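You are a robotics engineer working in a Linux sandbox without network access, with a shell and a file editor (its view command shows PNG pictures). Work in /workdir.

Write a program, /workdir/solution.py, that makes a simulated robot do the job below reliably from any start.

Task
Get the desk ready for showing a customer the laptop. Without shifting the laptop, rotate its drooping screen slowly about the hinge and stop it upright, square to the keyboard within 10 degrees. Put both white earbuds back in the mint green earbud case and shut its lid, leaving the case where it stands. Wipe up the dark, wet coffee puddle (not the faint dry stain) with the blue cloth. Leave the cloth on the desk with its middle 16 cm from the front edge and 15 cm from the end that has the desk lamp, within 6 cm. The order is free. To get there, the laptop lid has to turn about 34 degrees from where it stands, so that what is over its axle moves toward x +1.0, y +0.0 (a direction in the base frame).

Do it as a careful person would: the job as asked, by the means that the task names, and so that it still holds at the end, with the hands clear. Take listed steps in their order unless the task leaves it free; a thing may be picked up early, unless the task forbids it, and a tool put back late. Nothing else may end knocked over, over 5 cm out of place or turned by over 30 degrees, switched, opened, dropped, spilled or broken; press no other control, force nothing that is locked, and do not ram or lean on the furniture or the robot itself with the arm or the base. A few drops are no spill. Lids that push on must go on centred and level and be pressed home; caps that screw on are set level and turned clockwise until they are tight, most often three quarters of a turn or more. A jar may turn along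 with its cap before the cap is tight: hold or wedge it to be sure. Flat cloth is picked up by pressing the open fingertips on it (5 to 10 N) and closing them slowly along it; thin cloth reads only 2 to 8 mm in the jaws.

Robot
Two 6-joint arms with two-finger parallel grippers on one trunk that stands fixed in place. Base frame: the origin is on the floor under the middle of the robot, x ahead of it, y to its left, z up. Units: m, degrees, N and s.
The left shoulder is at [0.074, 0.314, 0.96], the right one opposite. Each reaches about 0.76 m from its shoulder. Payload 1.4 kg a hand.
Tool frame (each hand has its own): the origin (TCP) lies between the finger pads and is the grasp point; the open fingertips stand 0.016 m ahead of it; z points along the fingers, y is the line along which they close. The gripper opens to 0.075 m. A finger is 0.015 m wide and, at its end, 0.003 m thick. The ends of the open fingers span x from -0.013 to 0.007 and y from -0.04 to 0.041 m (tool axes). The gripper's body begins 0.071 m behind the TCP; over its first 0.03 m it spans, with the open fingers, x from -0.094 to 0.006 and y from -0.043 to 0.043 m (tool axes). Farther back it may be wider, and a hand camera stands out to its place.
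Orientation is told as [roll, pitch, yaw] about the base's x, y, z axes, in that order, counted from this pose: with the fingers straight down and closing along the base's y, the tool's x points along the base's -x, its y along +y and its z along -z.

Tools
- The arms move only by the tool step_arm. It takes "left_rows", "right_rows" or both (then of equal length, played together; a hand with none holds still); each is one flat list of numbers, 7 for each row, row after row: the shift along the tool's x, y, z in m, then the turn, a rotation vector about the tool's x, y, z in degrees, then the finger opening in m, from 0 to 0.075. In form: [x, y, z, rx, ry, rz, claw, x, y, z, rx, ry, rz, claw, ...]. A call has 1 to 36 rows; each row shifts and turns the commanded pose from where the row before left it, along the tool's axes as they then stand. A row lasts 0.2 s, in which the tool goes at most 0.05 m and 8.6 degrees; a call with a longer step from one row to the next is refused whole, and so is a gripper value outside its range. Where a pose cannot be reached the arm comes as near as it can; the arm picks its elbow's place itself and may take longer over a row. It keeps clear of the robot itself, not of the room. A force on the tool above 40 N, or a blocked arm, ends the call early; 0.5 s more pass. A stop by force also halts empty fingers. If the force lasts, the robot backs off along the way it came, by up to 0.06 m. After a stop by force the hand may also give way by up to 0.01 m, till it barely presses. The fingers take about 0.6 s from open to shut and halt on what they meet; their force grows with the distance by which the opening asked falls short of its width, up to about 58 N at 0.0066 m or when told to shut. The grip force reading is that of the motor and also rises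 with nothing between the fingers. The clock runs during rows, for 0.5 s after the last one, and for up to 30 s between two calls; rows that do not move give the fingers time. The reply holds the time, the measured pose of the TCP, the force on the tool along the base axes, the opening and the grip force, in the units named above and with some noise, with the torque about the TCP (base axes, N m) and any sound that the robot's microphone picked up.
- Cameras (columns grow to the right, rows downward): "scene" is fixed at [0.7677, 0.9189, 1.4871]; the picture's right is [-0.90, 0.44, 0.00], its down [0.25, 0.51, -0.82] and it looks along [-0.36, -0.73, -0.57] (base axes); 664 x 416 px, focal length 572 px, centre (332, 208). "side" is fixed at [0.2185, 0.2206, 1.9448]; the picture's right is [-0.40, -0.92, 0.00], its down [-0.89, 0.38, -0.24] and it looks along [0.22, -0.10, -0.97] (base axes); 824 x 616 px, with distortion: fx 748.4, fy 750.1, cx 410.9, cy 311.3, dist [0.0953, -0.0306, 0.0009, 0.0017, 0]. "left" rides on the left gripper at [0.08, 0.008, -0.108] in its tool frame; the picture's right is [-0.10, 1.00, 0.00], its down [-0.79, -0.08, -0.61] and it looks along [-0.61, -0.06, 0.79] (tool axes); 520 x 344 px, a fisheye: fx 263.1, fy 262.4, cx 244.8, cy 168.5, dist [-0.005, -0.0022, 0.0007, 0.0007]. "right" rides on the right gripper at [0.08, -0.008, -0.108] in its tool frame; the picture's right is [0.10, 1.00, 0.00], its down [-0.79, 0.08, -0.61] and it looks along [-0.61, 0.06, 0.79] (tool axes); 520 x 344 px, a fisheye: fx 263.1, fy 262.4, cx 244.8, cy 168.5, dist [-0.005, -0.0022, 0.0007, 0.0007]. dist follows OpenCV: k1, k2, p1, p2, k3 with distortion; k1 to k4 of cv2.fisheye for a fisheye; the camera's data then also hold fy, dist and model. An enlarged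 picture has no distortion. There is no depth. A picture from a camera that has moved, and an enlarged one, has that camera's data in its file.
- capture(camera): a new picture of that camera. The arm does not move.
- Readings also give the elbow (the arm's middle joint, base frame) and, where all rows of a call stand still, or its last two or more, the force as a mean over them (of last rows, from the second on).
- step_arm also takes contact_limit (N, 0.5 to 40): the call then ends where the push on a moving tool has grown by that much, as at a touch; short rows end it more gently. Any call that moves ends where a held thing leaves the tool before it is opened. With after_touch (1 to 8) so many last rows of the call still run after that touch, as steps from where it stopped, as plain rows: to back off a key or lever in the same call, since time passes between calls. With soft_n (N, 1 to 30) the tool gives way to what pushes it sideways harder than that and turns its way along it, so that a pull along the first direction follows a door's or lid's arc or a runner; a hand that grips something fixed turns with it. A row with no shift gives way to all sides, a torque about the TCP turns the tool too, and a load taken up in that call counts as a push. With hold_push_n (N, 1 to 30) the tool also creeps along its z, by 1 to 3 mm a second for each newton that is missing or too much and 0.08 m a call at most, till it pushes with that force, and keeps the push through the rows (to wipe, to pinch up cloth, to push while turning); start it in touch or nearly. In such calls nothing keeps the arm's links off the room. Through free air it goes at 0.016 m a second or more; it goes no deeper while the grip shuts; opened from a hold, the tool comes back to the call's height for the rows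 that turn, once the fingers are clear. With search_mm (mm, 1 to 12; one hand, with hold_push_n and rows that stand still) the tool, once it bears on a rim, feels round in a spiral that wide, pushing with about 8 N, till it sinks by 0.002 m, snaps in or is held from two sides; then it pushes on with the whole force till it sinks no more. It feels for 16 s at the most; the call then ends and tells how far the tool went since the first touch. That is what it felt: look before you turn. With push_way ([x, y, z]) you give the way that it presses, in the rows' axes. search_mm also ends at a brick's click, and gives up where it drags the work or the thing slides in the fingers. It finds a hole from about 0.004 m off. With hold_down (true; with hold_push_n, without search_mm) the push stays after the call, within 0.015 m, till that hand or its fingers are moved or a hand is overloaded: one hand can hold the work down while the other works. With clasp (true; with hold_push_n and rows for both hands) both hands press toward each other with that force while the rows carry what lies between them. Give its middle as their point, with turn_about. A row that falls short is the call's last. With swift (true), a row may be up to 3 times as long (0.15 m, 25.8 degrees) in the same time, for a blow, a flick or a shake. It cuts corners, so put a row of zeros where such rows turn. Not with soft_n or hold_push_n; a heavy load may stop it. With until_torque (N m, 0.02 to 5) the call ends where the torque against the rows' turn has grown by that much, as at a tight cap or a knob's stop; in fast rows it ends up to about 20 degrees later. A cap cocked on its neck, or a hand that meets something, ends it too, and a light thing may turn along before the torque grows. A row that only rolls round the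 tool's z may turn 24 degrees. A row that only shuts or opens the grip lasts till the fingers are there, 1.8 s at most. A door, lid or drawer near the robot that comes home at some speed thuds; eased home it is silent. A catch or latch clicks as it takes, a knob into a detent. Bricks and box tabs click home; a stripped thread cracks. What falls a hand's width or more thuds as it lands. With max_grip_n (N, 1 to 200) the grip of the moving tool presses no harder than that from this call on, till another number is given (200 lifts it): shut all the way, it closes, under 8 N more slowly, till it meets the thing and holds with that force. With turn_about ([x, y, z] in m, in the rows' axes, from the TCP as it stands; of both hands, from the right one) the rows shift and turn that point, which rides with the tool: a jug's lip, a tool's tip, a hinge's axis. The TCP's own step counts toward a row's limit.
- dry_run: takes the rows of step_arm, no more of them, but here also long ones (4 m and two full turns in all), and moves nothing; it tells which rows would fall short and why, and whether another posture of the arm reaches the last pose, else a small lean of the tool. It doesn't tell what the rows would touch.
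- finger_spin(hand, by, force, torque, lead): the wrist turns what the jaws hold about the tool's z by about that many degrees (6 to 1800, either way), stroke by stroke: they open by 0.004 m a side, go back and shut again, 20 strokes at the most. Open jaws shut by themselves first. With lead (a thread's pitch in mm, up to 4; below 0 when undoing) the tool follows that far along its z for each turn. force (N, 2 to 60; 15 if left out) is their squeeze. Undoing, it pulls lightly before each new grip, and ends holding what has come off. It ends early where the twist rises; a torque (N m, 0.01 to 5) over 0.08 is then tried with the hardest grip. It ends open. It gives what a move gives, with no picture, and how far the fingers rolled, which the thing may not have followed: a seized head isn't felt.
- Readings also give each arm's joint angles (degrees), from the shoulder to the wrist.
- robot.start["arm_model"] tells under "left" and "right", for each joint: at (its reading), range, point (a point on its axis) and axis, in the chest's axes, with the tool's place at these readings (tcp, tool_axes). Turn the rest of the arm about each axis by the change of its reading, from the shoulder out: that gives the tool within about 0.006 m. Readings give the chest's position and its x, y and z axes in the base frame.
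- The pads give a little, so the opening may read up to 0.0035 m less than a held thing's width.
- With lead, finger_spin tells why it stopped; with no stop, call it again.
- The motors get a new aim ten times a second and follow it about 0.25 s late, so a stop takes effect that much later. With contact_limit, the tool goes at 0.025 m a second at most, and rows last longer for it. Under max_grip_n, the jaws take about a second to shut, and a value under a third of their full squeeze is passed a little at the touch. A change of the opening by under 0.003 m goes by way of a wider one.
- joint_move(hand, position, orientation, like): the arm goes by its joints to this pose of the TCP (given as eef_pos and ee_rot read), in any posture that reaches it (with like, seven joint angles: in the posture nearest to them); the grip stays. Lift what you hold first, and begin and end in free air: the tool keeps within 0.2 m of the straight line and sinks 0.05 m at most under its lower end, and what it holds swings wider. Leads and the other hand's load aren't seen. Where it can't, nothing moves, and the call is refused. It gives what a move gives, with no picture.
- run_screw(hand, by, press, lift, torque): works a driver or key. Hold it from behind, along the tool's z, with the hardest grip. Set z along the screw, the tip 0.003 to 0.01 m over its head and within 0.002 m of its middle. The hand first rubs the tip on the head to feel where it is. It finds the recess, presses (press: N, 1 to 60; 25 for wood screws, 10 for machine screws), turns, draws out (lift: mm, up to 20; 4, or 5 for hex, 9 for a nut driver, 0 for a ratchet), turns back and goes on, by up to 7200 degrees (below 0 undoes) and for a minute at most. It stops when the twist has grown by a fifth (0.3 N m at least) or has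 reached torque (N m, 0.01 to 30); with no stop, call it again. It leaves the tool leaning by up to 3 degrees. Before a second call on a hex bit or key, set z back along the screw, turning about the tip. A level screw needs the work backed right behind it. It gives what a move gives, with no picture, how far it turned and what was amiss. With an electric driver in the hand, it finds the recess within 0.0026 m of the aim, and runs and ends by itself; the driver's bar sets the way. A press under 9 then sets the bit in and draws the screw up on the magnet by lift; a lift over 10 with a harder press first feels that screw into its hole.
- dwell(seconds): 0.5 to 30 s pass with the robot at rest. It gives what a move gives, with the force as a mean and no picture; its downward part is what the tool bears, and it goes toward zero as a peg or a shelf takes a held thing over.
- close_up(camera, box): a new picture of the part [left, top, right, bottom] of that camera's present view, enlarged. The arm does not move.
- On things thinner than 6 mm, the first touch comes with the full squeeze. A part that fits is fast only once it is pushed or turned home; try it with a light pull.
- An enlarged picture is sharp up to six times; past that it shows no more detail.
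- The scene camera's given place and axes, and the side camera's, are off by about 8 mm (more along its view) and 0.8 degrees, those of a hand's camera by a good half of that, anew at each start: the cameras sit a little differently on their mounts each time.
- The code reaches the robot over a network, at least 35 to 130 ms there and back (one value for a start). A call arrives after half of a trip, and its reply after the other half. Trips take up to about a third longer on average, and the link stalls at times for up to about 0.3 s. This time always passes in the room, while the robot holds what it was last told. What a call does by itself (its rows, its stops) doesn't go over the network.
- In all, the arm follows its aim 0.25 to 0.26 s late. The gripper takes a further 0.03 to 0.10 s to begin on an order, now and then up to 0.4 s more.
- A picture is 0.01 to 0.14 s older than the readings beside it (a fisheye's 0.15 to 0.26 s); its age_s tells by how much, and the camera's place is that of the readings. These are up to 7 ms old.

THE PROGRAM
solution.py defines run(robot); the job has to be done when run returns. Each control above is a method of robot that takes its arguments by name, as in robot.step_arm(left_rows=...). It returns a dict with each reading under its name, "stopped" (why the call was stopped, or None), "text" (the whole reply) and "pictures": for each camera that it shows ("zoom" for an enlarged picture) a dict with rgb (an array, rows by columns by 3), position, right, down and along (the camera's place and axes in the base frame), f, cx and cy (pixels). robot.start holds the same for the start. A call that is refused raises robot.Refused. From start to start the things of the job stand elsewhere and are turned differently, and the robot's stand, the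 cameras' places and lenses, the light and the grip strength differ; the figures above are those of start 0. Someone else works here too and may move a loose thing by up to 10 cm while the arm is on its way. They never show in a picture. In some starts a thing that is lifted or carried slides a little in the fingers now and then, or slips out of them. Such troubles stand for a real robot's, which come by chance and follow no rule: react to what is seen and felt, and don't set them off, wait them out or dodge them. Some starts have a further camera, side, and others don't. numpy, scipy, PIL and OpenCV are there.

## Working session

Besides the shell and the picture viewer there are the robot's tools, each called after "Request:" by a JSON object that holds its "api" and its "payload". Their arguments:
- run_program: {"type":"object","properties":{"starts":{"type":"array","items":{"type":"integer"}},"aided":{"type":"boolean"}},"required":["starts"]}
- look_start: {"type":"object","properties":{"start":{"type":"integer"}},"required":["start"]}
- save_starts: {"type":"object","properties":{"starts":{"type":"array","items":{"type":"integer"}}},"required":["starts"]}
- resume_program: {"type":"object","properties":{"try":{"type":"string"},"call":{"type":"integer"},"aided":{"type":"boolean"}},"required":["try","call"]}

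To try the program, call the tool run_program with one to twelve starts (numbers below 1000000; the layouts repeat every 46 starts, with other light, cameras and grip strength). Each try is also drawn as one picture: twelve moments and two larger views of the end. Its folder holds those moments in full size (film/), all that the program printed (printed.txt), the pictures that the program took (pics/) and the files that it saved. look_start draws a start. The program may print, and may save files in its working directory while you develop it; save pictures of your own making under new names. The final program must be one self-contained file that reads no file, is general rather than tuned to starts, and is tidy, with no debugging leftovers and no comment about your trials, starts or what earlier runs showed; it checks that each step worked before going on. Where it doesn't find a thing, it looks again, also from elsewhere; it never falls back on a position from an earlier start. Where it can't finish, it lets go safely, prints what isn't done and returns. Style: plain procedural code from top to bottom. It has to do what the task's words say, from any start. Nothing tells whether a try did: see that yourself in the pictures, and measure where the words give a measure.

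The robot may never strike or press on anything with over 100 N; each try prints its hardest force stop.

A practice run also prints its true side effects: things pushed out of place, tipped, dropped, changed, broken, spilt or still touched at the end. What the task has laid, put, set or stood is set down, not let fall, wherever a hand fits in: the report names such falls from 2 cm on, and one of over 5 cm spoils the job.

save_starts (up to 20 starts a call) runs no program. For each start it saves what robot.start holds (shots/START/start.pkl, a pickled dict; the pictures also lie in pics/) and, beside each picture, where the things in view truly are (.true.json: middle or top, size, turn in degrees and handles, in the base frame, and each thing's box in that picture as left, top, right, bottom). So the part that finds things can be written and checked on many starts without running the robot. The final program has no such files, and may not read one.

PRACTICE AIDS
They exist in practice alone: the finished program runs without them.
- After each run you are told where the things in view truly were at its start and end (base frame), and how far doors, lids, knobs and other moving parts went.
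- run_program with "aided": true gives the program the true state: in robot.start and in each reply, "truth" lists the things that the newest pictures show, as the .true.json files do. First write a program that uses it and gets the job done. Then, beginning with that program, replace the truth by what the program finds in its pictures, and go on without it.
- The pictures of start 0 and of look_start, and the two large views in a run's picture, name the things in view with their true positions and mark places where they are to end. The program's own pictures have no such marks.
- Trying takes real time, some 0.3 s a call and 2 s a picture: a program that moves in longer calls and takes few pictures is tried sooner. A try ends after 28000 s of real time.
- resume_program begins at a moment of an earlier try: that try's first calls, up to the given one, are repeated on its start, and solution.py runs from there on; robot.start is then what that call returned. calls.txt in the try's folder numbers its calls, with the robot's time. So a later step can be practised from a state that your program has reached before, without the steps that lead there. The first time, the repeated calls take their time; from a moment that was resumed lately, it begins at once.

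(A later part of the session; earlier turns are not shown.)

```bash
cd /workdir && cat src/50_find.py
```

```text
# ---------------------------------------------------------------- finding things

def finger_edges(view, offsets):
    """How sharply the fingertips' outline shows, if the camera sat off its place by each offset."""
    p, R, opening = view["hand"]
    back, heel, toe, outer, flank = [(-0.0209, 0, -0.004), (-0.0042, 0, 0.016), (0.0049, 0.0007, 0.016),
                                     (0.0049, 0.0031, 0.016), (0.0049, 0.0067, -0.004)]
    edges = np.linspace([back, heel, toe, outer], [heel, toe, outer, flank], 10, axis=1) + [0, opening / 2, 0]
    edges = p + np.concatenate([edges, edges * [1, -1, 1]])[:, 1:-1] @ R.T
    along = np.diff(project(view, edges[:, [0, -1]]), axis=1)[..., None]
    along /= np.linalg.norm(along, axis=2, keepdims=True)
    pixels = project(view, edges - (offsets @ R.T)[:, None, None]).astype(np.float32).reshape(len(offsets), -1, 2)
    picture = np.log(cv2.GaussianBlur(view["rgb"].astype(np.float32), (0, 0), 0.7) + 8)
    du, dv = (cv2.remap(cv2.Sobel(picture, cv2.CV_32F, *order), pixels[..., 0], pixels[..., 1], cv2.INTER_LINEAR)
              .reshape(len(offsets), 8, -1, 3) for order in ((1, 0), (0, 1)))
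    return np.sqrt(np.abs(du * along[:, :, 1] - dv * along[:, :, 0]).mean(-1)).mean(-1) @ np.tile([1, 1, 0.7, 1.5], 2)


def find_mount(hand, views):
    """How far a hand's camera sits from its given place, told by where it sees the open fingertips."""
    best = np.zeros(3)
    for steps, size in ((12, 0.001), (5, 0.00025)):
        across = np.arange(-steps, steps + 1) * size
        offsets = best + np.stack(grid(across, across, np.arange(-7, 8) * 2.5 * size), -1) @ camera_in_hand[hand][1].T
        best = offsets[sum(finger_edges(view, offsets) for view in views).argmax()]
    return best


def is_grey(level, red, blue):
    return (np.abs(red) < 0.07) & (np.abs(blue) < 0.07) & (level < 1.45)


def is_brown(red, blue, least):
    return (red > 0.4 * least) & (blue < -0.3 * least) & (red - blue > least)


def find_desk(views):
    """The desk's front corner at the lamp's end (the right one), and the way from the front edge inward."""
    span = np.arange(-1.0, 1.001, 0.004)
    floor, beyond = np.zeros((2, len(span), len(span)), np.float32)
    for view in views:
        points = level_points(np.zeros(3), 0, span, span, DESK_Z - 0.008)
        level, red, blue, clear = sample(view, points)
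        steep = (view["position"][2] - DESK_Z) / np.linalg.norm(points - view["position"], axis=-1)
        weight = clear * (0.25 * steep ** 2 if view["camera"] in HANDS else steep)
        brown, white = is_brown(red, blue, 0.2), (level > 1.55) & (np.abs(red) + np.abs(blue) < 0.14)
        floor += weight * (1.0 * brown - is_grey(level, red, blue))
        beyond += weight * (1.0 * (brown | white) - is_grey(level, red, blue))

    def steps(evidence, yaw, axis):
        """For lines across one axis: how well the near side looks like no desk, and the far side like desk."""
        turned = cv2.warpAffine(evidence, cv2.getRotationMatrix2D((len(span) // 2,) * 2, -yaw, 1), evidence.shape)
        near, far = (ndimage.uniform_filter1d(np.roll(turned, k, axis), 8, axis) for k in (4, -4))
        return np.sqrt(np.maximum(near, 0) * np.maximum(-far, 0))

    yaws = np.arange(-80.0, 80.1, 1.0)
    fronts = np.array([steps(floor, yaw, 0).sum(1) * (span > 0.1) * (span < 0.6) for yaw in yaws])
    i, j = np.unravel_index(fronts.argmax(), fronts.shape)
    ends = steps(beyond, yaws[i], 1)[j:j + 130].sum(0) * (span < 0)
    if fronts.max() < 8 or ends.max() < 4:
        return None
    corner = DESK_Z * UP + span[j] * heading(yaws[i]) + span[ends.argmax()] * heading(yaws[i] + 90)
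    equations = []
    for view, (side, length) in itertools.product(views, ((0, 0.9), (1, -0.55))):
        for inward, along, weight in desk_edge(view, corner, yaws[i] + 90 * side, length):
            equations.append(weight * np.array([1 - side, side, -along, inward]))
    equations = np.vstack(equations + [0.3 * np.eye(3, 4)])
    x, y, twist = np.linalg.lstsq(equations[:, :3], equations[:, 3], rcond=None)[0]
    return dict(at=corner + turn(2, yaws[i]) @ [x, y, 0], yaw=yaws[i] + np.degrees(twist))


def desk_edge(view, corner, yaw, length):
    """Weighted points of the innermost long edge near a line through the corner, with desk on its inner side."""
    inward, along = np.arange(-0.04, 0.075, 0.002), np.linspace(0, length, int(abs(length) / 0.01))
    points = level_points(corner, yaw, inward, along)
    level, red, blue, clear = sample(view, points)
    brighter, redder = (np.roll(a, -2, 0) - np.roll(a, 2, 0) for a in (np.log(level + 0.05), red - blue))
    change = np.maximum(brighter, 0) / 0.3 + np.maximum(-brighter - 0.3, 0) / 0.2 + np.maximum(-redder, 0) / 0.2
    edge = np.minimum(change, 1) * (change > 0.4) * np.roll(is_grey(level, red, blue) & clear, -3, 0) * np.roll(clear, 3, 0)
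    edge[:3] = edge[-3:] = 0
    slants = np.tan(np.radians(np.arange(-5, 5.1, 0.25)))[:, None, None]
    rows = np.arange(len(inward))[:, None] + np.round(slants * (along - along.mean()) / 0.002).astype(int)
    lines = edge[np.clip(rows, 0, len(inward) - 1), np.arange(len(along))]
    votes = ndimage.gaussian_filter1d(lines.sum(-1), 1.0, axis=1)
    slant = votes.max(1).argmax()
    peaks = (votes[slant] == ndimage.maximum_filter1d(votes[slant], 5)) & (votes[slant] > max(0.7 * votes.max(), 10))
    if not peaks.any():
        return []
    row = np.flatnonzero(peaks)[-1]
    on = np.flatnonzero(lines[slant, row] > 0)
    rows = rows[slant, row, on]
    sight = np.linalg.norm(points[rows, on] - view["position"], axis=1)
    error = sight * (0.06 if view["camera"] in HANDS else 0.01) * sight / (view["position"][2] - DESK_Z)
    return zip(inward[rows], along[on], 0.01 / error)


def desk_points(step, z=DESK_Z):
    """A grid over the part of the desk on which the job's things can lie."""
    return level_points(world["desk"]["at"], world["desk"]["yaw"], np.arange(0.002, 0.6, step), np.arange(0.002, 1.0, step), z)


def whole(blob, clear, margin=3):
    """Whether a blob lies in clear sight all round."""
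    return clear[ndimage.binary_dilation(blob, iterations=margin)].all()


def is_cloth(level, red, blue):
    """Blue, or the greenish grey that it turns where it has taken up coffee."""
    return (red < -0.05) & (red > -0.35) & (red + blue > -0.18) & (red + blue < 0) & (level > 0.45)


def is_mint(level, red, blue):
    return (red * level < -0.14) & (red < -0.09) & (blue < 0.015) & (blue > 0.62 * red)


def is_coffee(level, red, blue):
    return is_brown(red, blue, 0.5) & (level < 0.62)


def find_cloth(view):
    """The points of the desk that the cloth covers."""
    points = desk_points(0.003, DESK_Z + 0.012)
    *colour, clear = sample(view, points)
    mask = is_cloth(*(cv2.GaussianBlur(layer, (0, 0), 1.0) for layer in colour)) & clear
    mask = ndimage.binary_closing(ndimage.binary_opening(mask, iterations=3), iterations=3)
    for blob in blobs(mask, 500)[:1]:
        if whole(blob, clear):
            return points[ndimage.binary_fill_holes(blob)]
    return None


def find_puddle(view):
    """The points of the desk that the puddle covers, its glints included."""
    points = desk_points(0.002)[8:]
    *colour, clear = sample(view, points)
    coffee = ndimage.binary_opening(is_coffee(*colour) & clear)
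    for blob in blobs(ndimage.binary_closing(coffee, iterations=3), 400)[:1]:
        hull = np.zeros(blob.shape, np.uint8)
        cv2.fillConvexPoly(hull, cv2.convexHull(np.argwhere(blob)[:, ::-1].astype(np.int32)), 1)
        if whole(hull, clear):
            return points[(hull > 0) & ndimage.binary_fill_holes(ndimage.binary_closing(blob | (colour[0] > 1.3), iterations=2))]
    return None


def find_cloth_shift(view, cloth):
    """How far the cloth lies from the points that it was thought to cover, though part of it may be hidden."""
    span = np.arange(-0.12, 0.121, 0.006)
    shifts = np.stack(grid(span, span, [0]), -1)
    *colour, clear = sample(view, shifts[:, None] + cloth[::len(cloth) // 200 + 1])
    match = (clear * (2 * is_cloth(*colour) - 1)).mean(-1) - 0.7 * np.linalg.norm(shifts, axis=1)
    return shifts[match.argmax()] if match.max() > 0.15 else None


def find_wet(view):
    """The points in and round the puddle's place that still show coffee, or None if that place is hidden."""
    points = desk_points(0.002)[12:]
    level, red, blue, clear = sample(view, points)
    screen = np.zeros_like(view["clear"])
    for box in obstacles().get("screen", []):
        cover(screen, view, box_corners(*box))
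    clear &= cv2.remap(screen, project(view, points).astype(np.float32), None, cv2.INTER_NEAREST) == 0
    clear &= ~ndimage.binary_dilation(ndimage.binary_opening(is_cloth(level, red, blue), iterations=2), iterations=8)
    away = cKDTree(world["puddle"]).query(points, distance_upper_bound=0.05)[0]
    if not np.any(away < 0.015) or clear[away < 0.015].mean() < 0.97:
        return None
    tint = cv2.GaussianBlur(red - blue, (0, 0), 1.0)
    wet = clear & (away < 0.03) & (tint - np.percentile(tint[clear & (away < 0.05)], 30) > 0.12)
    wet &= ~ndimage.binary_propagation(np.arange(len(wet))[:, None] + 0 * wet == 0, mask=tint > 0.3)
    return points[sum(blobs(wet, 10), np.zeros_like(wet))]


def rounded_squares(rings):
    """Points of a half of the case, which is given by how far its wall draws in at some heights."""
    circle = heading(np.arange(5, 360, 10))
    square = np.sign(circle) * np.abs(circle) ** 0.65
    return np.vstack([square * [TUB_TO_HINGE - inset, TUB_HALF - inset, 0] + z * UP for z, inset in rings])


TUB_SHAPE = rounded_squares([(-0.013, 0.006), (-0.0087, 0.0012), (-0.005, 0), (-0.001, 0)])
LID_SHAPE = rounded_squares([(0.0003, 0), (0.0045, 0.0004), (0.0087, 0.0021), (0.0108, 0.0055)]) - [TUB_TO_HINGE, 0, 0]
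LUG_SHAPE = box_corners(np.array([-0.027, 0, -0.0057]), np.eye(3), np.array([0.0066, 0.0033, 0.0027]))


def case_misfit(pose, view, outline):
    """How far, in mm, the pixels of an outline lie from that of the case. The pose holds its x, y, z and yaw,
    the lid's angle, and the errors of the camera's pitch and roll."""
    middle, axes = pose[:3], turn(0, pose[5]) @ turn(1, pose[6]) @ turn(2, pose[3])
    normals = heading(np.arange(0, 360, 6))[:, :2].T
    bodies = (TUB_SHAPE, LUG_SHAPE, LID_SHAPE @ turn(1, pose[4]).T + [TUB_TO_HINGE, 0, 0])
    outside = [(outline @ normals - (project(view, middle + body @ axes.T) @ normals).max(0)).max(1) for body in bodies]
    return (np.min(outside, 0) - 0.8) * 1000 * np.linalg.norm(middle - view["position"]) / view["f"] + 0.3


def find_mint(view):
    """Where on the desk the largest mint green patch lies."""
    points = desk_points(0.002, TUB_RIM_Z) - 0.06 * heading(world["desk"]["yaw"])
    *colour, clear = sample(view, points)
    mint = ndimage.binary_closing(is_mint(*colour) & clear & (colour[0] > 0.8), iterations=3)
    for blob in blobs(ndimage.binary_opening(ndimage.binary_fill_holes(mint), iterations=2), 150):
        return points[blob].mean(0)
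    return None


def mint_outline(view, near):
    """The pixels round what is mint green near a place that nothing hides, and their share of all its outline."""
    level, red, blue, _ = np.moveaxis(cv2.GaussianBlur(view["layers"], (0, 0), 0.6), -1, 0)
    millimetre = view["f"] / np.linalg.norm(near - view["position"]) / 1000
    region, hull = np.zeros((2,) + level.shape, np.uint8)
    cover(region, view, near + 0.012 * UP + 0.085 * heading(np.arange(0, 360, 20)) @ view["axes"].T)
    gap = np.ones((int(2 * millimetre + 1) | 1,) * 2)
    parts = blobs(cv2.morphologyEx(region * is_mint(level, red, blue), cv2.MORPH_CLOSE, gap), 60 * millimetre ** 2)
    if not parts:
        return np.zeros((0, 2)), 0.0
    cv2.fillConvexPoly(hull, cv2.convexHull(np.argwhere(sum(parts))[:, ::-1].astype(np.int32)), 1)
    mask = cv2.morphologyEx(hull * (np.any(parts, 0) | (view["rgb"][..., 1] > 235)), cv2.MORPH_CLOSE, gap)
    outline = np.vstack(cv2.findContours(mask, cv2.RETR_EXTERNAL, cv2.CHAIN_APPROX_NONE)[0])[:, 0]
    clear = cv2.erode(view["clear"], np.ones((int(3 * millimetre + 2) | 1,) * 2), borderValue=0)[outline[:, 1], outline[:, 0]] > 0
    return outline[clear][::clear.sum() // 120 + 1], clear.mean()


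def find_case(view, known=None, angles=(LID_OPEN,)):
    """The case's pose from its outline. A hand's camera also tells how high it lies for that hand."""
    near = known["at"] if known else find_mint(view)
    outline, share = ([], 0) if near is None else mint_outline(view, near)
    if share < (0.35 if known else 0.6):
        return None
    size, eye = np.array([0.001, 0.001, 0.001, 2, 2, 2, 2]), view["position"]
    hold = np.array([0, 0, 150, 0, 0.2, 0.7, 0.7] if view["camera"] in HANDS else [0, 0, 3000, 0, 0.15, 5, 5])

    def fit_from(pose, angle, lenient):
        def errors(d):
            off = case_misfit(pose + d * size, view, outline)
            return np.append(off / (1 + (off / 0.8) ** 2) ** lenient, hold * (pose + d * size - [0, 0, TUB_RIM_Z, 0, angle, 0, 0]))
        fit = least_squares(errors, np.zeros(7), max_nfev=30)
        return fit.cost, pose + fit.x * size, angle

    starts = [(known["at"], known["yaw"], angle) for angle in angles] if known else []
    for yaw, angle in itertools.product([known["yaw"]] if known else range(0, 360, 45), angles):
        middle = 0.45 * (TUB_TO_HINGE * heading(yaw) + lid_axes(yaw, angle) @ LID_SHAPE.mean(0)) - 0.003 * UP
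        starts.append((on_level(eye, eye + rays(view, outline).mean(0), TUB_RIM_Z + middle[2]) - middle, yaw, angle))
    fits = [fit_from(np.array([*place, yaw, angle, 0, 0]), angle, 0.25) for place, yaw, angle in starts]
    pose = fit_from(*min(fits, key=lambda fit: fit[0])[1:], 0.47)[1]
    misfit = np.percentile(np.abs(case_misfit(pose, view, outline)), 70)
    if misfit > 1.0 + np.linalg.norm(near - eye) or abs(pose[2] - TUB_RIM_Z) > 0.02:
        return None
    return dict(at=pose[:3], yaw=pose[3], angle=pose[4], misfit=misfit, share=share)


def bud_axis(head, yaw):
    """Points along an earbud from its head to the end of its stem."""
    return head[..., None, :] + np.linspace(0, 0.019, 5)[:, None] * heading(yaw)[..., None, :]


def bud_contrast(view, centres, yaws):
    """For each place of the head and way of the stem: how much brighter an earbud would be than its surroundings."""
    sight = centres.mean(0) - view["position"]
    sight /= np.linalg.norm(sight)
    across = np.cross(sight, heading(yaws))
    across = (across / np.linalg.norm(across, axis=1, keepdims=True))[:, None]
    along, stem = np.cross(across, sight), heading(yaws)[:, None]
    angles = np.radians(np.arange(0, 360, 15))[:, None]
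    circle = np.cos(angles) * along + np.sin(angles) * across
    length = np.linspace(0.009, 0.019, 6)[:, None] * stem - 0.001 * UP
    parts = [0.0035 * circle[:, ::4], 0.002 * circle[:, 2::4], length, length + 0.006 * across, length - 0.006 * across,
             0.0088 * circle[:, 4:10], 0.0088 * circle[:, 9:15], 0.0088 * circle[:, 15:21],
             (BUD_STEM * stem + 0.006 * circle[:, [-4, -2, -1, 1, 2, 4]])]
    level, red, blue, clear = sample(view, centres[:, None, None] + np.concatenate(parts, 1))
    level = np.log(level + 0.03).reshape(len(centres), len(yaws), -1, 6)
    dim, level = np.sort(level[..., 0, :], -1)[..., :2].mean(-1), level.mean(-1)
    ground = np.sort(level[..., 3:], -1)
    contrast = 0.2 * (dim + level[..., 0] + level[..., 1]) + 0.4 * level[..., 2] - 0.5 * (ground[..., -1] + ground.mean(-1))
    contrast = np.minimum(contrast, 2.5 * (np.minimum(level[..., 2], dim) - ground[..., -2]))
    tint = np.sort((np.abs(red) + np.abs(blue)) * ~(is_brown(red, blue, 0.2) & (red + blue < 0)), -1)[..., -10]
    patchy = ground[..., -1] - ground[..., 0]
    return contrast - 2 * np.maximum(tint - 0.13, 0) - np.maximum(patchy - 0.3, 0) - 2 * (~clear).mean(-1)


def bud_likeness(view, head, yaw):
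    """How well the picture round a place correlates with the shape of an earbud that lies there."""
    distance = np.linalg.norm(head - view["position"])
    sight, stem = (head - view["position"]) / distance, heading(yaw) * (BUD_STEM - 0.0025) - 0.001 * UP
    stem -= sight * (stem @ sight)
    length = np.linalg.norm(stem)
    a, b = grid(np.arange(-0.015, length + 0.012, 0.001), np.arange(-0.015, 0.0151, 0.001))
    outside = np.minimum(np.hypot(a, b) - 0.0058, np.hypot(a - np.clip(a, 0, length), b) - 0.0026)
    level, _, _, clear = sample(view, head + (a[:, None] * stem + b[:, None] * np.cross(sight, stem)) / length)
    used = clear & (outside < 0.009)
    shape = np.tanh(-outside / (0.0006 + 0.5 * distance / view["f"]))
    trend = np.column_stack([np.ones_like(a), a, b])[used]
    both = np.column_stack([shape, np.log(level + 0.1)])[used]
    return np.corrcoef((both - trend @ np.linalg.lstsq(trend, both, rcond=None)[0]).T)[0, 1]


def find_buds(view, near=None, reach=0.15, z=BUD_Z):
    """The earbuds that lie on the desk, the plainest first."""
    span = np.arange(-reach, reach, 0.0015)
    points = desk_points(0.0015, z) if near is None else level_points(near, 0, span, span, z)
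    level, red, blue, clear = sample(view, points)
    light = np.log(level + 0.03)
    spot = cv2.GaussianBlur(light, (0, 0), 2) - cv2.medianBlur(np.uint8(np.clip(light * 50 + 180, 0, 255)), 25) / 50 + 3.6
    spot *= clear & (cv2.GaussianBlur(np.abs(red) + np.abs(blue), (0, 0), 2) < 0.16)
    peaks = (spot == ndimage.maximum_filter(spot, 7)) & (spot > 0.3)
    buds = []
    for head in points[peaks][np.argsort(-spot[peaks])][:60]:
        yaw = 0
        for size, yaws in ((0.0015, np.arange(0, 360, 15)), (0.0004, np.arange(-12, 13, 3))):
            centres = head + np.stack(grid(np.arange(-3, 4) * size, np.arange(-3, 4) * size, [0]), -1)
            contrast = bud_contrast(view, centres, yaw + yaws)
            i, j = np.unravel_index(contrast.argmax(), contrast.shape)
            head, yaw = centres[i], yaw + yaws[j]
            if contrast.max() < 0.2:
                break
        if contrast.max() > 0.3:
            buds.append(dict(at=head, yaw=yaw, contrast=contrast.max(), likeness=bud_likeness(view, head, yaw)))
    buds.sort(key=lambda bud: -bud["likeness"])
    return [bud for i, bud in enumerate(buds) if bud["likeness"] > 0.6
            and all(apart(bud["at"], other["at"]) > 0.011 for other in buds[:i])]


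def bud_edges(view, light, centres, yaws, width):
    """For each place of the head and way of the stem: how much of an earbud's outline shows as an edge (0 to 1)."""
    sight = centres.mean(0) - view["position"]
    sight /= np.linalg.norm(sight)
    stem = heading(yaws) - 0.08 * UP
    across = np.cross(sight, stem)
    across = (across / np.linalg.norm(across, axis=1, keepdims=True))[:, None]
    along, stem = np.cross(across, sight), stem[:, None]
    angles = np.radians(np.r_[np.linspace(45, 315, 20), -60, -20, 20, 60])[:, None]
    circle, shank = np.cos(angles) * along + np.sin(angles) * across, np.linspace(0.011, 0.019, 5)[:, None] * stem
    outward = np.concatenate([circle, across + 0 * shank, -across + 0 * shank], 1)
    edge = np.concatenate([0.0066 * circle[:, :20], 0.02 * stem + 0.0028 * circle[:, 20:],
                           shank + 0.0028 * across, shank - 0.0028 * across], 1)
    middle = project(view, centres.mean(0))
    shifts = (project(view, centres) - middle)[:, None]
    inner, outer = (cv2.remap(light, *np.moveaxis(shifts + project(view, centres.mean(0) + edge + d * outward).reshape(-1, 2), -1, 0)
                              .astype(np.float32), cv2.INTER_LINEAR).reshape(len(centres), len(yaws), -1) for d in (-width, width))
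    step = np.nan_to_num(np.tanh((inner - outer) / 0.15), nan=0.25)
    shown = (np.arange(edge.shape[1]) < 20) | (np.linalg.norm(np.cross(edge, sight), axis=-1) > 0.0076)
    return ((np.maximum(step, -0.4 * step) + 0.05 * np.clip(np.nan_to_num(inner - outer), 0, 1)) * shown).sum(-1) / shown.sum(-1)


def trace_buds(view, near, reach, in_case=False):
    """The earbuds near a place, the plainest first, by their outline, which shows even in the hand's shadow.
    On the desk they stand out by being lighter, in the case by being less green."""
    red, green = np.moveaxis(np.log(cv2.GaussianBlur(view["rgb"][..., :2].astype(np.float32), (0, 0), 1.2) + 6), -1, 0)
    light = np.where(view["clear"] > 0, 2 * (red - green) if in_case else red, np.nan)
    span, found = np.arange(-reach, reach, 0.001), []
    centres, yaws = level_points(near, 0, span, span, near[2]), np.arange(0, 360, 10)
    edges = bud_edges(view, light, centres.reshape(-1, 3), yaws, 0.0016).reshape(len(span), len(span), -1)
    peaks = np.argwhere(edges == ndimage.maximum_filter(edges, 3))
    for i, j, k in peaks[np.argsort(-edges[tuple(peaks.T)])[:25]]:
        around = centres[i, j] + np.stack(grid(np.arange(-6, 7) * 0.0003, np.arange(-6, 7) * 0.0003, [0]), -1)
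        turns = yaws[k] + np.arange(-12, 13, 2)
        fine = bud_edges(view, light, around, turns, 0.0009)
        i, j = np.unravel_index(fine.argmax(), fine.shape)
        greenness = -sample(view, bud_axis(around[i], turns[j]))[1].mean()
        found.append(dict(at=around[i], yaw=turns[j], edges=fine.max() - in_case * max(greenness - 0.06, 0)))
    found.sort(key=lambda bud: -bud["edges"])
    return [bud for i, bud in enumerate(found) if all(apart(bud["at"], other["at"]) > 0.008 for other in found[:i])]


def is_display(level, red, blue):
    return (red < -0.5) & (blue < -0.85 * red) & (level > 0.35)


def display_misfit(pose, view, outline):
    """By how many pixels some lines of sight miss the display's edge. The pose holds the hinge's x, y and yaw,
    the lid's angle, and the errors of the camera's pitch and roll."""
    corners = at_height(pose[:2], HINGE_Z) + DISPLAY @ lid_axes(pose[2], pose[3]).T - view["position"]
    normals = np.cross(corners, np.roll(corners, -1, 0))
    normals *= -np.sign(normals @ corners.mean(0))[:, None] / np.linalg.norm(normals, axis=1, keepdims=True)
    error = Rotation.from_rotvec(turn(2, pose[2]) @ [pose[4], pose[5], 0], degrees=True)
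    return (error.apply(outline) @ normals.T).max(1) * view["f"]


def find_laptop(view):
    """The laptop's hinge and the angle of its lid, from the outline of the lit display."""
    level, red, blue, clear = np.moveaxis(view["layers"], -1, 0)
    lit = ndimage.binary_fill_holes(is_display(level, red, blue) & (clear > 0))
    for core in blobs(ndimage.binary_opening(lit, iterations=6), 1200)[:1]:
        blob = ndimage.binary_dilation(core, iterations=8, mask=ndimage.binary_opening(lit))
        pixels = cv2.findContours(blob.astype(np.uint8), cv2.RETR_EXTERNAL, cv2.CHAIN_APPROX_NONE)[0][0][::2, 0]
        sights = rays(view, pixels)
        flat = sights @ view["axes"]
        flat = (flat[:, :2] / flat[:, 2:] * view["f"]).astype(np.float32)
        hull = cv2.convexHull(flat)
        inset = np.array([cv2.pointPolygonTest(hull, (float(u), float(v)), True) for u, v in flat])
        free = cv2.erode(clear, np.ones((7, 7)), borderValue=0)[pixels[:, 1], pixels[:, 0]] > 0
        outline, fits = sights[free & (inset < 2.5)], []
        middle = on_level(view["position"], view["position"] + sights.mean(0), HINGE_Z + 0.085)
        for twist, angle in itertools.product((-25, 0, 25), (55, 90)):
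            yaw = world["desk"]["yaw"] + twist
            guess = np.array([*(middle - lid_axes(yaw, angle) @ DISPLAY.mean(0))[:2], yaw, angle, 0, 0])
            fits.append(least_squares(lambda x: np.append(display_misfit(x, view, outline) + 0.5, 0.7 * x[4:]), guess,
                                      x_scale=[0.005, 0.005, 1, 1, 1, 1], loss="cauchy", f_scale=1.0, max_nfev=60))
        fit = min(fits, key=lambda fit: fit.cost)
        if free.mean() > 0.8 and (np.abs(fit.fun[:-2]) < 1.5).sum() > 0.45 * len(pixels):
            return dict(at=at_height(fit.x[:2], HINGE_Z), yaw=fit.x[2], angle=fit.x[3])
    return None
```

```bash
cd /workdir && cat src/60_laptop.py src/70_buds.py
```

```text
# ---------------------------------------------------------------- getting ready, and looking round

def get_ready(robot):
    """Draw both hands back, learn where their cameras sit, and find the desk."""
    now.update(robot.start)
    lenses.update(robot.start["pictures"])
    for hand in HANDS:
        p, R = aim[hand] = sent[hand] = measured(hand)
        jaws[hand] = OPEN
        lens = lenses[hand]
        camera_in_hand[hand] = (R.T @ (lens["position"] - p), R.T @ lens_axes(lens))
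    views = [read_picture(camera, picture) for camera, picture in lenses.items()]
    for hand in HANDS:
        travel(robot, hand, *posture(hand, bearing(aim[hand][0] - SHOULDER[hand]), 0.24, 0.96, 15))
        views.append(capture(robot, hand))
        mount[hand] = find_mount(hand, [view for view in views if view["camera"] == hand])
    views += [capture(robot, camera) for camera in fixed_cameras()]
    desk = find_desk(views)
    for hand, swing in (("right", -30), ("right", 30), ("left", -30), ("right", -70)):
        if desk is None:
            travel(robot, hand, *posture(hand, swing, 0.26, 0.98, 10))
            views.append(capture(robot, hand))
            desk = find_desk(views)
    if desk is None:
        raise Trouble("the desk's edges are not to be seen")
    world["desk"] = desk


def fixed_cameras():
    return [camera for camera in ("side", "scene") if camera in lenses]


def on_desk(inward, leftward):
    """The point at given distances from the front edge and from the lamp's end."""
    return world["desk"]["at"] + turn(2, world["desk"]["yaw"]) @ [inward, leftward, 0]


def nearest_first(point):
    return sorted(HANDS, key=lambda hand: apart(point, SHOULDER[hand]))


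def look_round(robot, near=None):
    """Views of the desk, one after the other: from the fixed cameras, then from the hands held over it."""
    for hand in HANDS:
        park(robot, hand)
    for camera in fixed_cameras():
        yield capture(robot, camera)
    places = [on_desk(x, y) for y in (0.3, 0.46, 0.14, 0.62) for x in (0.08, 0.28)]
    for place in places if near is None else [near] + sorted(places, key=lambda place: apart(place, near)):
        for hand in nearest_first(place):
            if hand not in holding and overlook(robot, hand, place, 0.2):
                yield capture(robot, hand)
                break


def search(robot, finder, what, near=None):
    for view in look_round(robot, near):
        found = finder(view)
        if found is not None:
            return found
    raise Trouble(what + " is not to be seen")


# ---------------------------------------------------------------- the laptop

def look_at_laptop(robot):
    for hand, swing in (("left", 0), ("left", -20), ("left", 25), ("right", 35), ("right", 10), ("right", -20)):
        make_room(robot, hand)
        travel(robot, hand, *posture(hand, world["desk"]["yaw"] + swing, 0.24, 0.99, 50), OPEN, room=0.05)
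        laptop = find_laptop(capture(robot, hand))
        if laptop is not None:
            return laptop
    raise Trouble("the laptop's display is not to be seen")


def turn_screen(robot, start, goal):
    """Set the open fingers astride the lid's top edge and lead it slowly round the hinge with one fingertip."""
    hinge, yaw = world["laptop"]["at"], world["laptop"]["yaw"]
    way, lever, plans = np.sign(goal - start), 0.163, []
    side, slant, tilt, across = grid([1, -1], np.arange(-10, 51, 5), np.arange(-40, 41, 10), np.arange(-0.06, 0.061, 0.03))
    R = turn(2, yaw) @ turn(1, -slant) @ attitude(90 * side, tilt)
    to_tcp = across[:, None] * heading(yaw + 90) - apply(R, TIP + way * side[:, None] * [0, OPEN / 2, 0])
    arc = lambda angles: hinge - lever * lid_axes(yaw, angles)[..., 0]
    entry = start - way * np.degrees(0.03 / lever)
    above = arc(entry) - 0.06 * lid_axes(yaw, start)[:, 0]
    cost = ((slant - max(90 - start, 15 * way)) / 12) ** 2 + (tilt / 20) ** 2 + (across / 0.04) ** 2
    for hand in HANDS:
        points = np.array([above, arc(goal) + 0.05 * UP, arc(goal + 7 * way), arc(entry)])[:, None] + to_tcp
        plans.append((*best_pose(hand, points, R, cost, OPEN, ("screen",)), hand))
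    cost, k, hand = min(plans)
    if not np.isfinite(cost):
        raise Trouble("neither hand reaches the laptop's lid")
    R, to_tcp = R[k], to_tcp[k]
    make_room(robot, hand)
    travel(robot, hand, above + to_tcp, R, OPEN, room=0.04)
    slide(robot, hand, arc(entry) + to_tcp, R, step=0.008)
    angles = np.linspace(entry, goal, int(abs(goal - entry) / 0.8) + 2)
    follow(robot, hand, arc(angles) + to_tcp, [R] * len(angles))
    angle = goal
    for _ in range(4):
        p, axes = measured(hand)
        tip = p + axes @ (TIP + way * side[k] * np.array([0, OPEN / 2, 0])) - hinge
        short = goal - np.degrees(np.arctan2(tip[2], -tip @ heading(yaw)))
        if way * short < 1 or abs(angle + short - goal) > 16:
            break
        angle += short
        slide(robot, hand, arc(angle) + to_tcp, R, step=0.002)
    world["laptop"]["angle"] = goal
    slide(robot, hand, arc(goal - 7 * way) + to_tcp, R, step=0.006)
    shift(robot, hand, 0.055 * UP)


def raise_screen(robot):
    laptop = world["laptop"] = look_at_laptop(robot)
    goal = 90.0
    for _ in range(4):
        if abs(laptop["angle"] - 90) < 5:
            return
        turn_screen(robot, laptop["angle"] + goal - 90, goal)
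        laptop["angle"] = look_at_laptop(robot)["angle"]
        goal += np.clip(90 - laptop["angle"], -6, 6)
    if abs(laptop["angle"] - 90) > 8:
        raise Trouble("the screen stands at %.0f degrees" % laptop["angle"])


# ---------------------------------------------------------------- the earbuds and their case

def realign(known, seen):
    """Take over a closer look at a thing. Unless it has been moved, its neighbours were off by as much."""
    offset = (seen["at"] - known["at"]) * [1, 1, 0]
    stayed = np.linalg.norm(offset) < 0.04 and abs(wrap(seen["yaw"] - known["yaw"])) < 20
    for thing in [world["case"]] + world["buds"]:
        thing["at"] = thing["at"] + stayed * offset
    known.update(seen)
    return stayed


def rough_case(view):
    """The case as well as a view tells it: its pose, or else only its place."""
    case, place = find_case(view, angles=(LID_OPEN, 0)), find_mint(view)
    if case is None and place is not None:
        return dict(at=place, yaw=0.0, angle=LID_OPEN)
    return case


def see_case(robot, hand, angles=(LID_OPEN,)):
    """Measure the case through a hand's camera. Returns the view if the case is still about where it was."""
    known = world["case"]
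    view = close_up(robot, hand, known["at"] + 0.012 * UP, 0.07)
    case = view and find_case(view, known, angles)
    if not case:
        shift(robot, hand, 0.03 * UP)
        view = capture(robot, hand)
        case = find_case(view, known, angles) or find_case(view, None, angles)
    if not case:
        raise Trouble("the case is no longer where it was")
    return view if realign(known, case) else None


def inspect_case(robot, angles=(LID_OPEN,)):
    """A view of the case from close above; it is looked for anew if it has been moved."""
    for _ in range(4):
        place = world["case"]["at"]
        try:
            for height, hand in itertools.product((0.08, 0.14), nearest_first(place)):
                if overlook(robot, hand, place, height):
                    view = see_case(robot, hand, angles)
                    if view:
                        return view
                    break
        except Trouble:
            world["case"] = search(robot, rough_case, "the case", place)
    raise Trouble("the case cannot be made out")


def look_into_case(robot):
    """Note where earbuds lie in the case. One that was put there and does not show is still reckoned with."""
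    view, case = inspect_case(robot), world["case"]
    seen = [bud for bud in trace_buds(view, case["at"] - 0.0055 * UP, 0.019, True) if bud["edges"] > 0.78][:2]
    world["seen in case"] = len(seen)
    if len(seen) >= len(world["packed"]):
        world["packed"] = [(bud_axis(bud["at"], bud["yaw"]) - case["at"]) * [1, 1, 0] @ turn(2, case["yaw"]) for bud in seen]
    return seen


def grip_point(R):
    """Where, in tool axes, the head of an earbud lies between the pads when the fingertips rest on the desk."""
    z = (BUD_Z - DESK_Z - tip_depth(R, 0.011) - 0.001 * R[..., 2, 0]) / R[..., 2, 2]
    return np.stack(np.broadcast_arrays(0.001, 0.0, z), -1)


def plan_grasp(hand, index):
    """The cost and tool axes of the best way to set the fingers astride an earbud's head, along its stem."""
    bud = world["buds"][index]
    flip, askew, tilt, lean = grid([0, 180], np.arange(-45, 46, 15), np.arange(-30, 43, 6), np.arange(-24, 25, 6))
    R = attitude(bud["yaw"] + flip + askew, tilt, lean)
    p = at_height(bud["at"], BUD_Z) - apply(R, grip_point(R))
    cost = (askew / 20) ** 2 + ((tilt - 10) / 20) ** 2 + (lean / 9) ** 2
    cost, k = best_pose(hand, np.array([p + 0.03 * UP, p]), R, cost, BUD_OPENING, ("desk", index))
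    return cost, R[k]


def plan_drop(hand, head, stem):
    """The best way to bring a held earbud (head and stem in tool axes) into the case, clear of any other in it:
    its cost, the tool's axes, and the earbud's axis as seen from the case."""
    case = world["case"]
    sides = np.linspace(-0.009, 0.009, 7) if world["packed"] else [-0.007, 0.007]
    swing, tilt, lean, aside = grid(np.arange(-180, 180, 15), np.arange(-24, 43, 6), np.arange(-18, 19, 6), sides)
    R = attitude(case["yaw"] + swing, tilt, lean)
    way = apply(R, stem)
    yaw = bearing(way) - case["yaw"]
    axis = bud_axis(aside[:, None] * heading(yaw + 90) - 0.009 * heading(yaw), yaw)
    cost = (way[:, 2] / 0.3) ** 2 + ((tilt - 10) / 25) ** 2 + (lean / 12) ** 2 + (swing / 130) ** 4 + (aside / 0.007) ** 2
    for other in world["packed"]:
        radii = np.array([0.006, 0.004, 0.003, 0.003, 0.003])
        gap = (np.linalg.norm(axis[:, :, None] - other, axis=-1) - radii - radii[:, None]).min((1, 2))
        cost += (np.maximum(0.005 - gap, 0) / 0.002) ** 2
    p = case["at"] + axis[:, 0] @ turn(2, case["yaw"]).T + 0.003 * UP - apply(R, head)
    cost, k = best_pose(hand, np.array([p + 0.025 * UP, p]), R, cost, 0.02, ("tub",))
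    return cost, R[k], axis[k]


def see_bud(robot, hand, reach, least=0.7, z=BUD_Z):
    """Measure the first earbud through a hand's camera. Returns whether it still lies about as it did."""
    known = world["buds"][0]
    view = close_up(robot, hand, at_height(known["at"], z), reach + 0.02)
    found = trace_buds(view, at_height(known["at"], z), reach) if view else []
    found = [bud for bud in found if bud["edges"] > max(least, found[0]["edges"] - 0.12)]
    if not found:
        raise Trouble("no earbud lies where one was seen")
    return realign(known, min(found, key=lambda bud: apart(bud["at"], known["at"])))


def pick_bud(robot, hand):
    """Home in on the first earbud, feel the desk beside it, and take it by its head.
    Returns its head and the way of its stem in tool axes."""
    bud = world["buds"][0]
    make_room(robot, hand)
    world["doubtful"].append(bud["at"])
    for _ in range(3):
        cost, R = plan_grasp(hand, 0)
        if not np.isfinite(cost):
            raise Trouble("the %s hand cannot get at an earbud" % hand)
        travel(robot, hand, at_height(bud["at"], BUD_Z + 0.08) - R @ grip_point(R), R, BUD_OPENING, room=0.04)
        if see_bud(robot, hand, 0.045, 0.83):
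            break
    world["doubtful"].pop()
    R = plan_grasp(hand, 0)[1]
    travel(robot, hand, at_height(bud["at"], BUD_Z + 0.028) - R @ grip_point(R), R, step=0.02, room=0.015)
    see_bud(robot, hand, 0.025)
    p = at_height(bud["at"], BUD_Z) - R @ grip_point(R)
    slide(robot, hand, p + 0.016 * UP, R, step=0.006)
    for attempt in range(4):
        p = touch_down(robot, hand, p, R, 4)
        at, axes = measured(hand)
        see_bud(robot, hand, 0.015, z=at[2] - tip_depth(axes, now[hand + "_gripper_width"]) + BUD_Z - DESK_Z)
        miss = (bud["at"] - at - axes @ grip_point(axes)) * [1, 1, 0]
        across = miss @ axes[:, 1]
        if attempt == 3 or (abs(across) < 0.005 and np.linalg.norm(miss - across * axes[:, 1]) < 0.0018):
            break
        slide(robot, hand, p + 0.008 * UP, R, step=0.006)
        p = p + miss
        slide(robot, hand, p + 0.008 * UP, R, step=0.004)
    width = set_jaws(robot, hand, 0.0, rows=6, max_grip_n=14)
    del world["buds"][0]
    holding[hand] = (p, R)
    slide(robot, hand, p + 0.026 * UP, R, step=0.006)
    if not 0.007 < min(width, now[hand + "_gripper_width"]) < 0.0145:
        raise Trouble("an earbud was not caught by its head")
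    stem = axes.T @ heading(bud["yaw"]) * [1, 0.3, 1]
    return axes.T @ (bud["at"] - at) * [1, 0, 1], stem / np.linalg.norm(stem)


def drop_in_case(robot, hand, head, stem):
    """Carry the held earbud low over the desk, home in on the case, and let go inside its rim."""
    case = world["case"]
    for _ in range(3):
        cost, R, axis = plan_drop(hand, head, stem)
        if not np.isfinite(cost):
            break
        target = lambda: case["at"] + turn(2, case["yaw"]) @ axis[0] + 0.003 * UP - R @ head
        travel(robot, hand, target() + 0.025 * UP, R, step=0.02, room=0.025)
        if not see_case(robot, hand):
            continue
        if apart(target(), aim[hand][0]) > 0.004:
            slide(robot, hand, target() + 0.025 * UP, R, step=0.006)
            if not see_case(robot, hand):
                continue
        slide(robot, hand, target() + 0.008 * UP, R, step=0.004)
        settle(robot, hand)
        slide(robot, hand, target(), R, step=0.003)
        settle(robot, hand)
        if now[hand + "_gripper_width"] < 0.003:
            raise Trouble("an earbud slipped out of the fingers")
        set_jaws(robot, hand, 0.018)
        del holding[hand]
        world["packed"].append(axis)
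        shift(robot, hand, 0.03 * UP, step=0.006)
        return
    raise Trouble("the earbud cannot be brought into the case")


def hand_over(robot, hand, head):
    """Lay the held earbud on a free spot of the desk that both arms reach."""
    spots = desk_points(0.02).reshape(-1, 3)
    taken = np.vstack([world["puddle"][::20], world["cloth"][::20]] + [bud["at"] for bud in world["buds"]])
    room = np.linalg.norm((spots[:, None] - taken)[..., :2], axis=-1).min(1)
    inside = (spots - world["desk"]["at"]) @ heading(world["desk"]["yaw"])
    cost = np.max([np.linalg.norm((spots - SHOULDER[h])[:, :2], axis=1) for h in HANDS], 0)
    cost[(room < 0.06) | (inside < 0.05) | (np.linalg.norm(spots - world["case"]["at"], axis=1) < 0.1)] = np.inf
    spot = spots[cost.argmin()]
    azimuth, tilt = grid(bearing(spot - SHOULDER[hand]) + np.arange(-90, 91, 10), np.arange(-10, 41, 5))
    R = attitude(azimuth, tilt)
    p = at_height(spot, BUD_Z + 0.002) - apply(R, head)
    other_way = bearing(spot - SHOULDER[HANDS[hand == "left"]])
    cost, k = best_pose(hand, p[None], R, (wrap(azimuth - other_way, 180) / 40) ** 2 + ((tilt - 15) / 20) ** 2, 0.032, ("desk",))
    if not np.isfinite(cost):
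        raise Trouble("the earbud cannot be passed to the other hand")
    set_down(robot, hand, p[k], R[k])


def loose_buds(view):
    """The earbuds that a view plainly shows on the desk, or None. The case is noted from the same view."""
    world["case"] = find_case(view, world["case"]) or world["case"]
    buds = [bud for bud in find_buds(view) if bud["likeness"] > 0.82 and bud["contrast"] > 0.45
            and apart(bud["at"], world["case"]["at"]) > 0.03 and min(apart(bud["at"], SHOULDER[h]) for h in HANDS) < 0.7
            and sum(apart(bud["at"], place) < 0.03 for place in world["doubtful"]) < (2 if bud["likeness"] > 0.9 else 1)]
    return buds[:2 - world["seen in case"]] or None


def pack_bud(robot):
    """Take the first earbud from the desk into the case, or to where the other hand can do that."""
    level = attitude(0, 10)
    grasp = {hand: plan_grasp(hand, 0)[0] for hand in HANDS}
    drop = {hand: plan_drop(hand, grip_point(level), level[0])[0] for hand in HANDS}
    hand = min(HANDS, key=lambda hand: grasp[hand] + min(drop[hand], 30))
    head, stem = pick_bud(robot, hand)
    if np.isfinite(plan_drop(hand, head, stem)[0]):
        drop_in_case(robot, hand, head, stem)
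    else:
        hand_over(robot, hand, head)


def shut_lid(robot):
    """Sweep the closed fingertips up the back of the lid, over it and down, till it clicks home."""
    case = world["case"]
    path = np.array([(-0.015, 0.075), (-0.045, 0.064), (-0.045, 0.028), (-0.025, 0.032), (-0.012, 0.038), (0.0, 0.041),
                     (0.012, 0.04), (0.024, 0.034), (0.031, 0.022), (0.034, 0.01)])
    tips = lambda: case["at"] + (TUB_TO_HINGE - path[:, :1]) * heading(case["yaw"]) + path[:, 1:] * UP
    R = attitude(*grid(case["yaw"] + np.arange(0, 360, 15), np.arange(-25, 43, 5), np.arange(-25, 26, 5)))
    fingers = hand_balls(0)[0]
    from_tip = placed(fingers, -apply(R, TIP), R)
    overhang = ((fingers[:, 3] - from_tip @ heading(case["yaw"])) * (np.abs(from_tip[..., 2] - 0.0165) < 0.0085)).max(-1)
    points = tips()[[2, 1, 0, 6, 9], None] - apply(R, TIP)
    cost = 400 * overhang + 4 * (1 + R[:, 2, 2])
    cost, k, hand = min((*best_pose(hand, points, R, cost, 0.0, ("lid", "tub"), 0.012), hand) for hand in HANDS)
    if not np.isfinite(cost):
        raise Trouble("neither hand can get at the lid of the case")
    R = R[k]
    make_room(robot, hand)
    travel(robot, hand, tips()[0] - R @ TIP, R, 0.0, room=0.03)
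    if not see_case(robot, hand, (0, 40, LID_OPEN)):
        return
    points = tips() - R @ TIP
    for p in points[1:3]:
        slide(robot, hand, p, R, step=0.008)
    settle(robot, hand)
    for p in points[3:]:
        slide(robot, hand, p, R, step=0.004)
    slide(robot, hand, points[-1], R, step=0.003, rest=1, force=-3 * UP)
    slide(robot, hand, points[-1] + 0.06 * UP, R, step=0.008)


def pack_buds(robot):
    """Go on till the case is seen to hold both earbuds, or both were put in and none is left on the desk."""
    reason = None
    look_into_case(robot)
    for _ in range(8):
        try:
            world["buds"] = search(robot, loose_buds, "a further earbud")
        except Trouble:
            if len(world["packed"]) < 2:
                raise
            return
        try:
            pack_bud(robot)
        except Trouble as trouble:
            reason = trouble
            let_go(robot)
        look_into_case(robot)
        if world["seen in case"] == 2:
            return
    raise Trouble("%d of 2 earbuds are seen in the case: %s" % (world["seen in case"], reason))


def pack_case(robot):
    world.update(packed=[], doubtful=[], buds=[])
    world["case"] = search(robot, rough_case, "the case")
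    pack_buds(robot)
    world["buds"] = []
    for _ in range(4):
        shut_lid(robot)
        inspect_case(robot, (0, 40, LID_OPEN))
        if world["case"]["angle"] < 4:
            return
    raise Trouble("the lid of the case stands open by %.0f degrees" % world["case"]["angle"])
```

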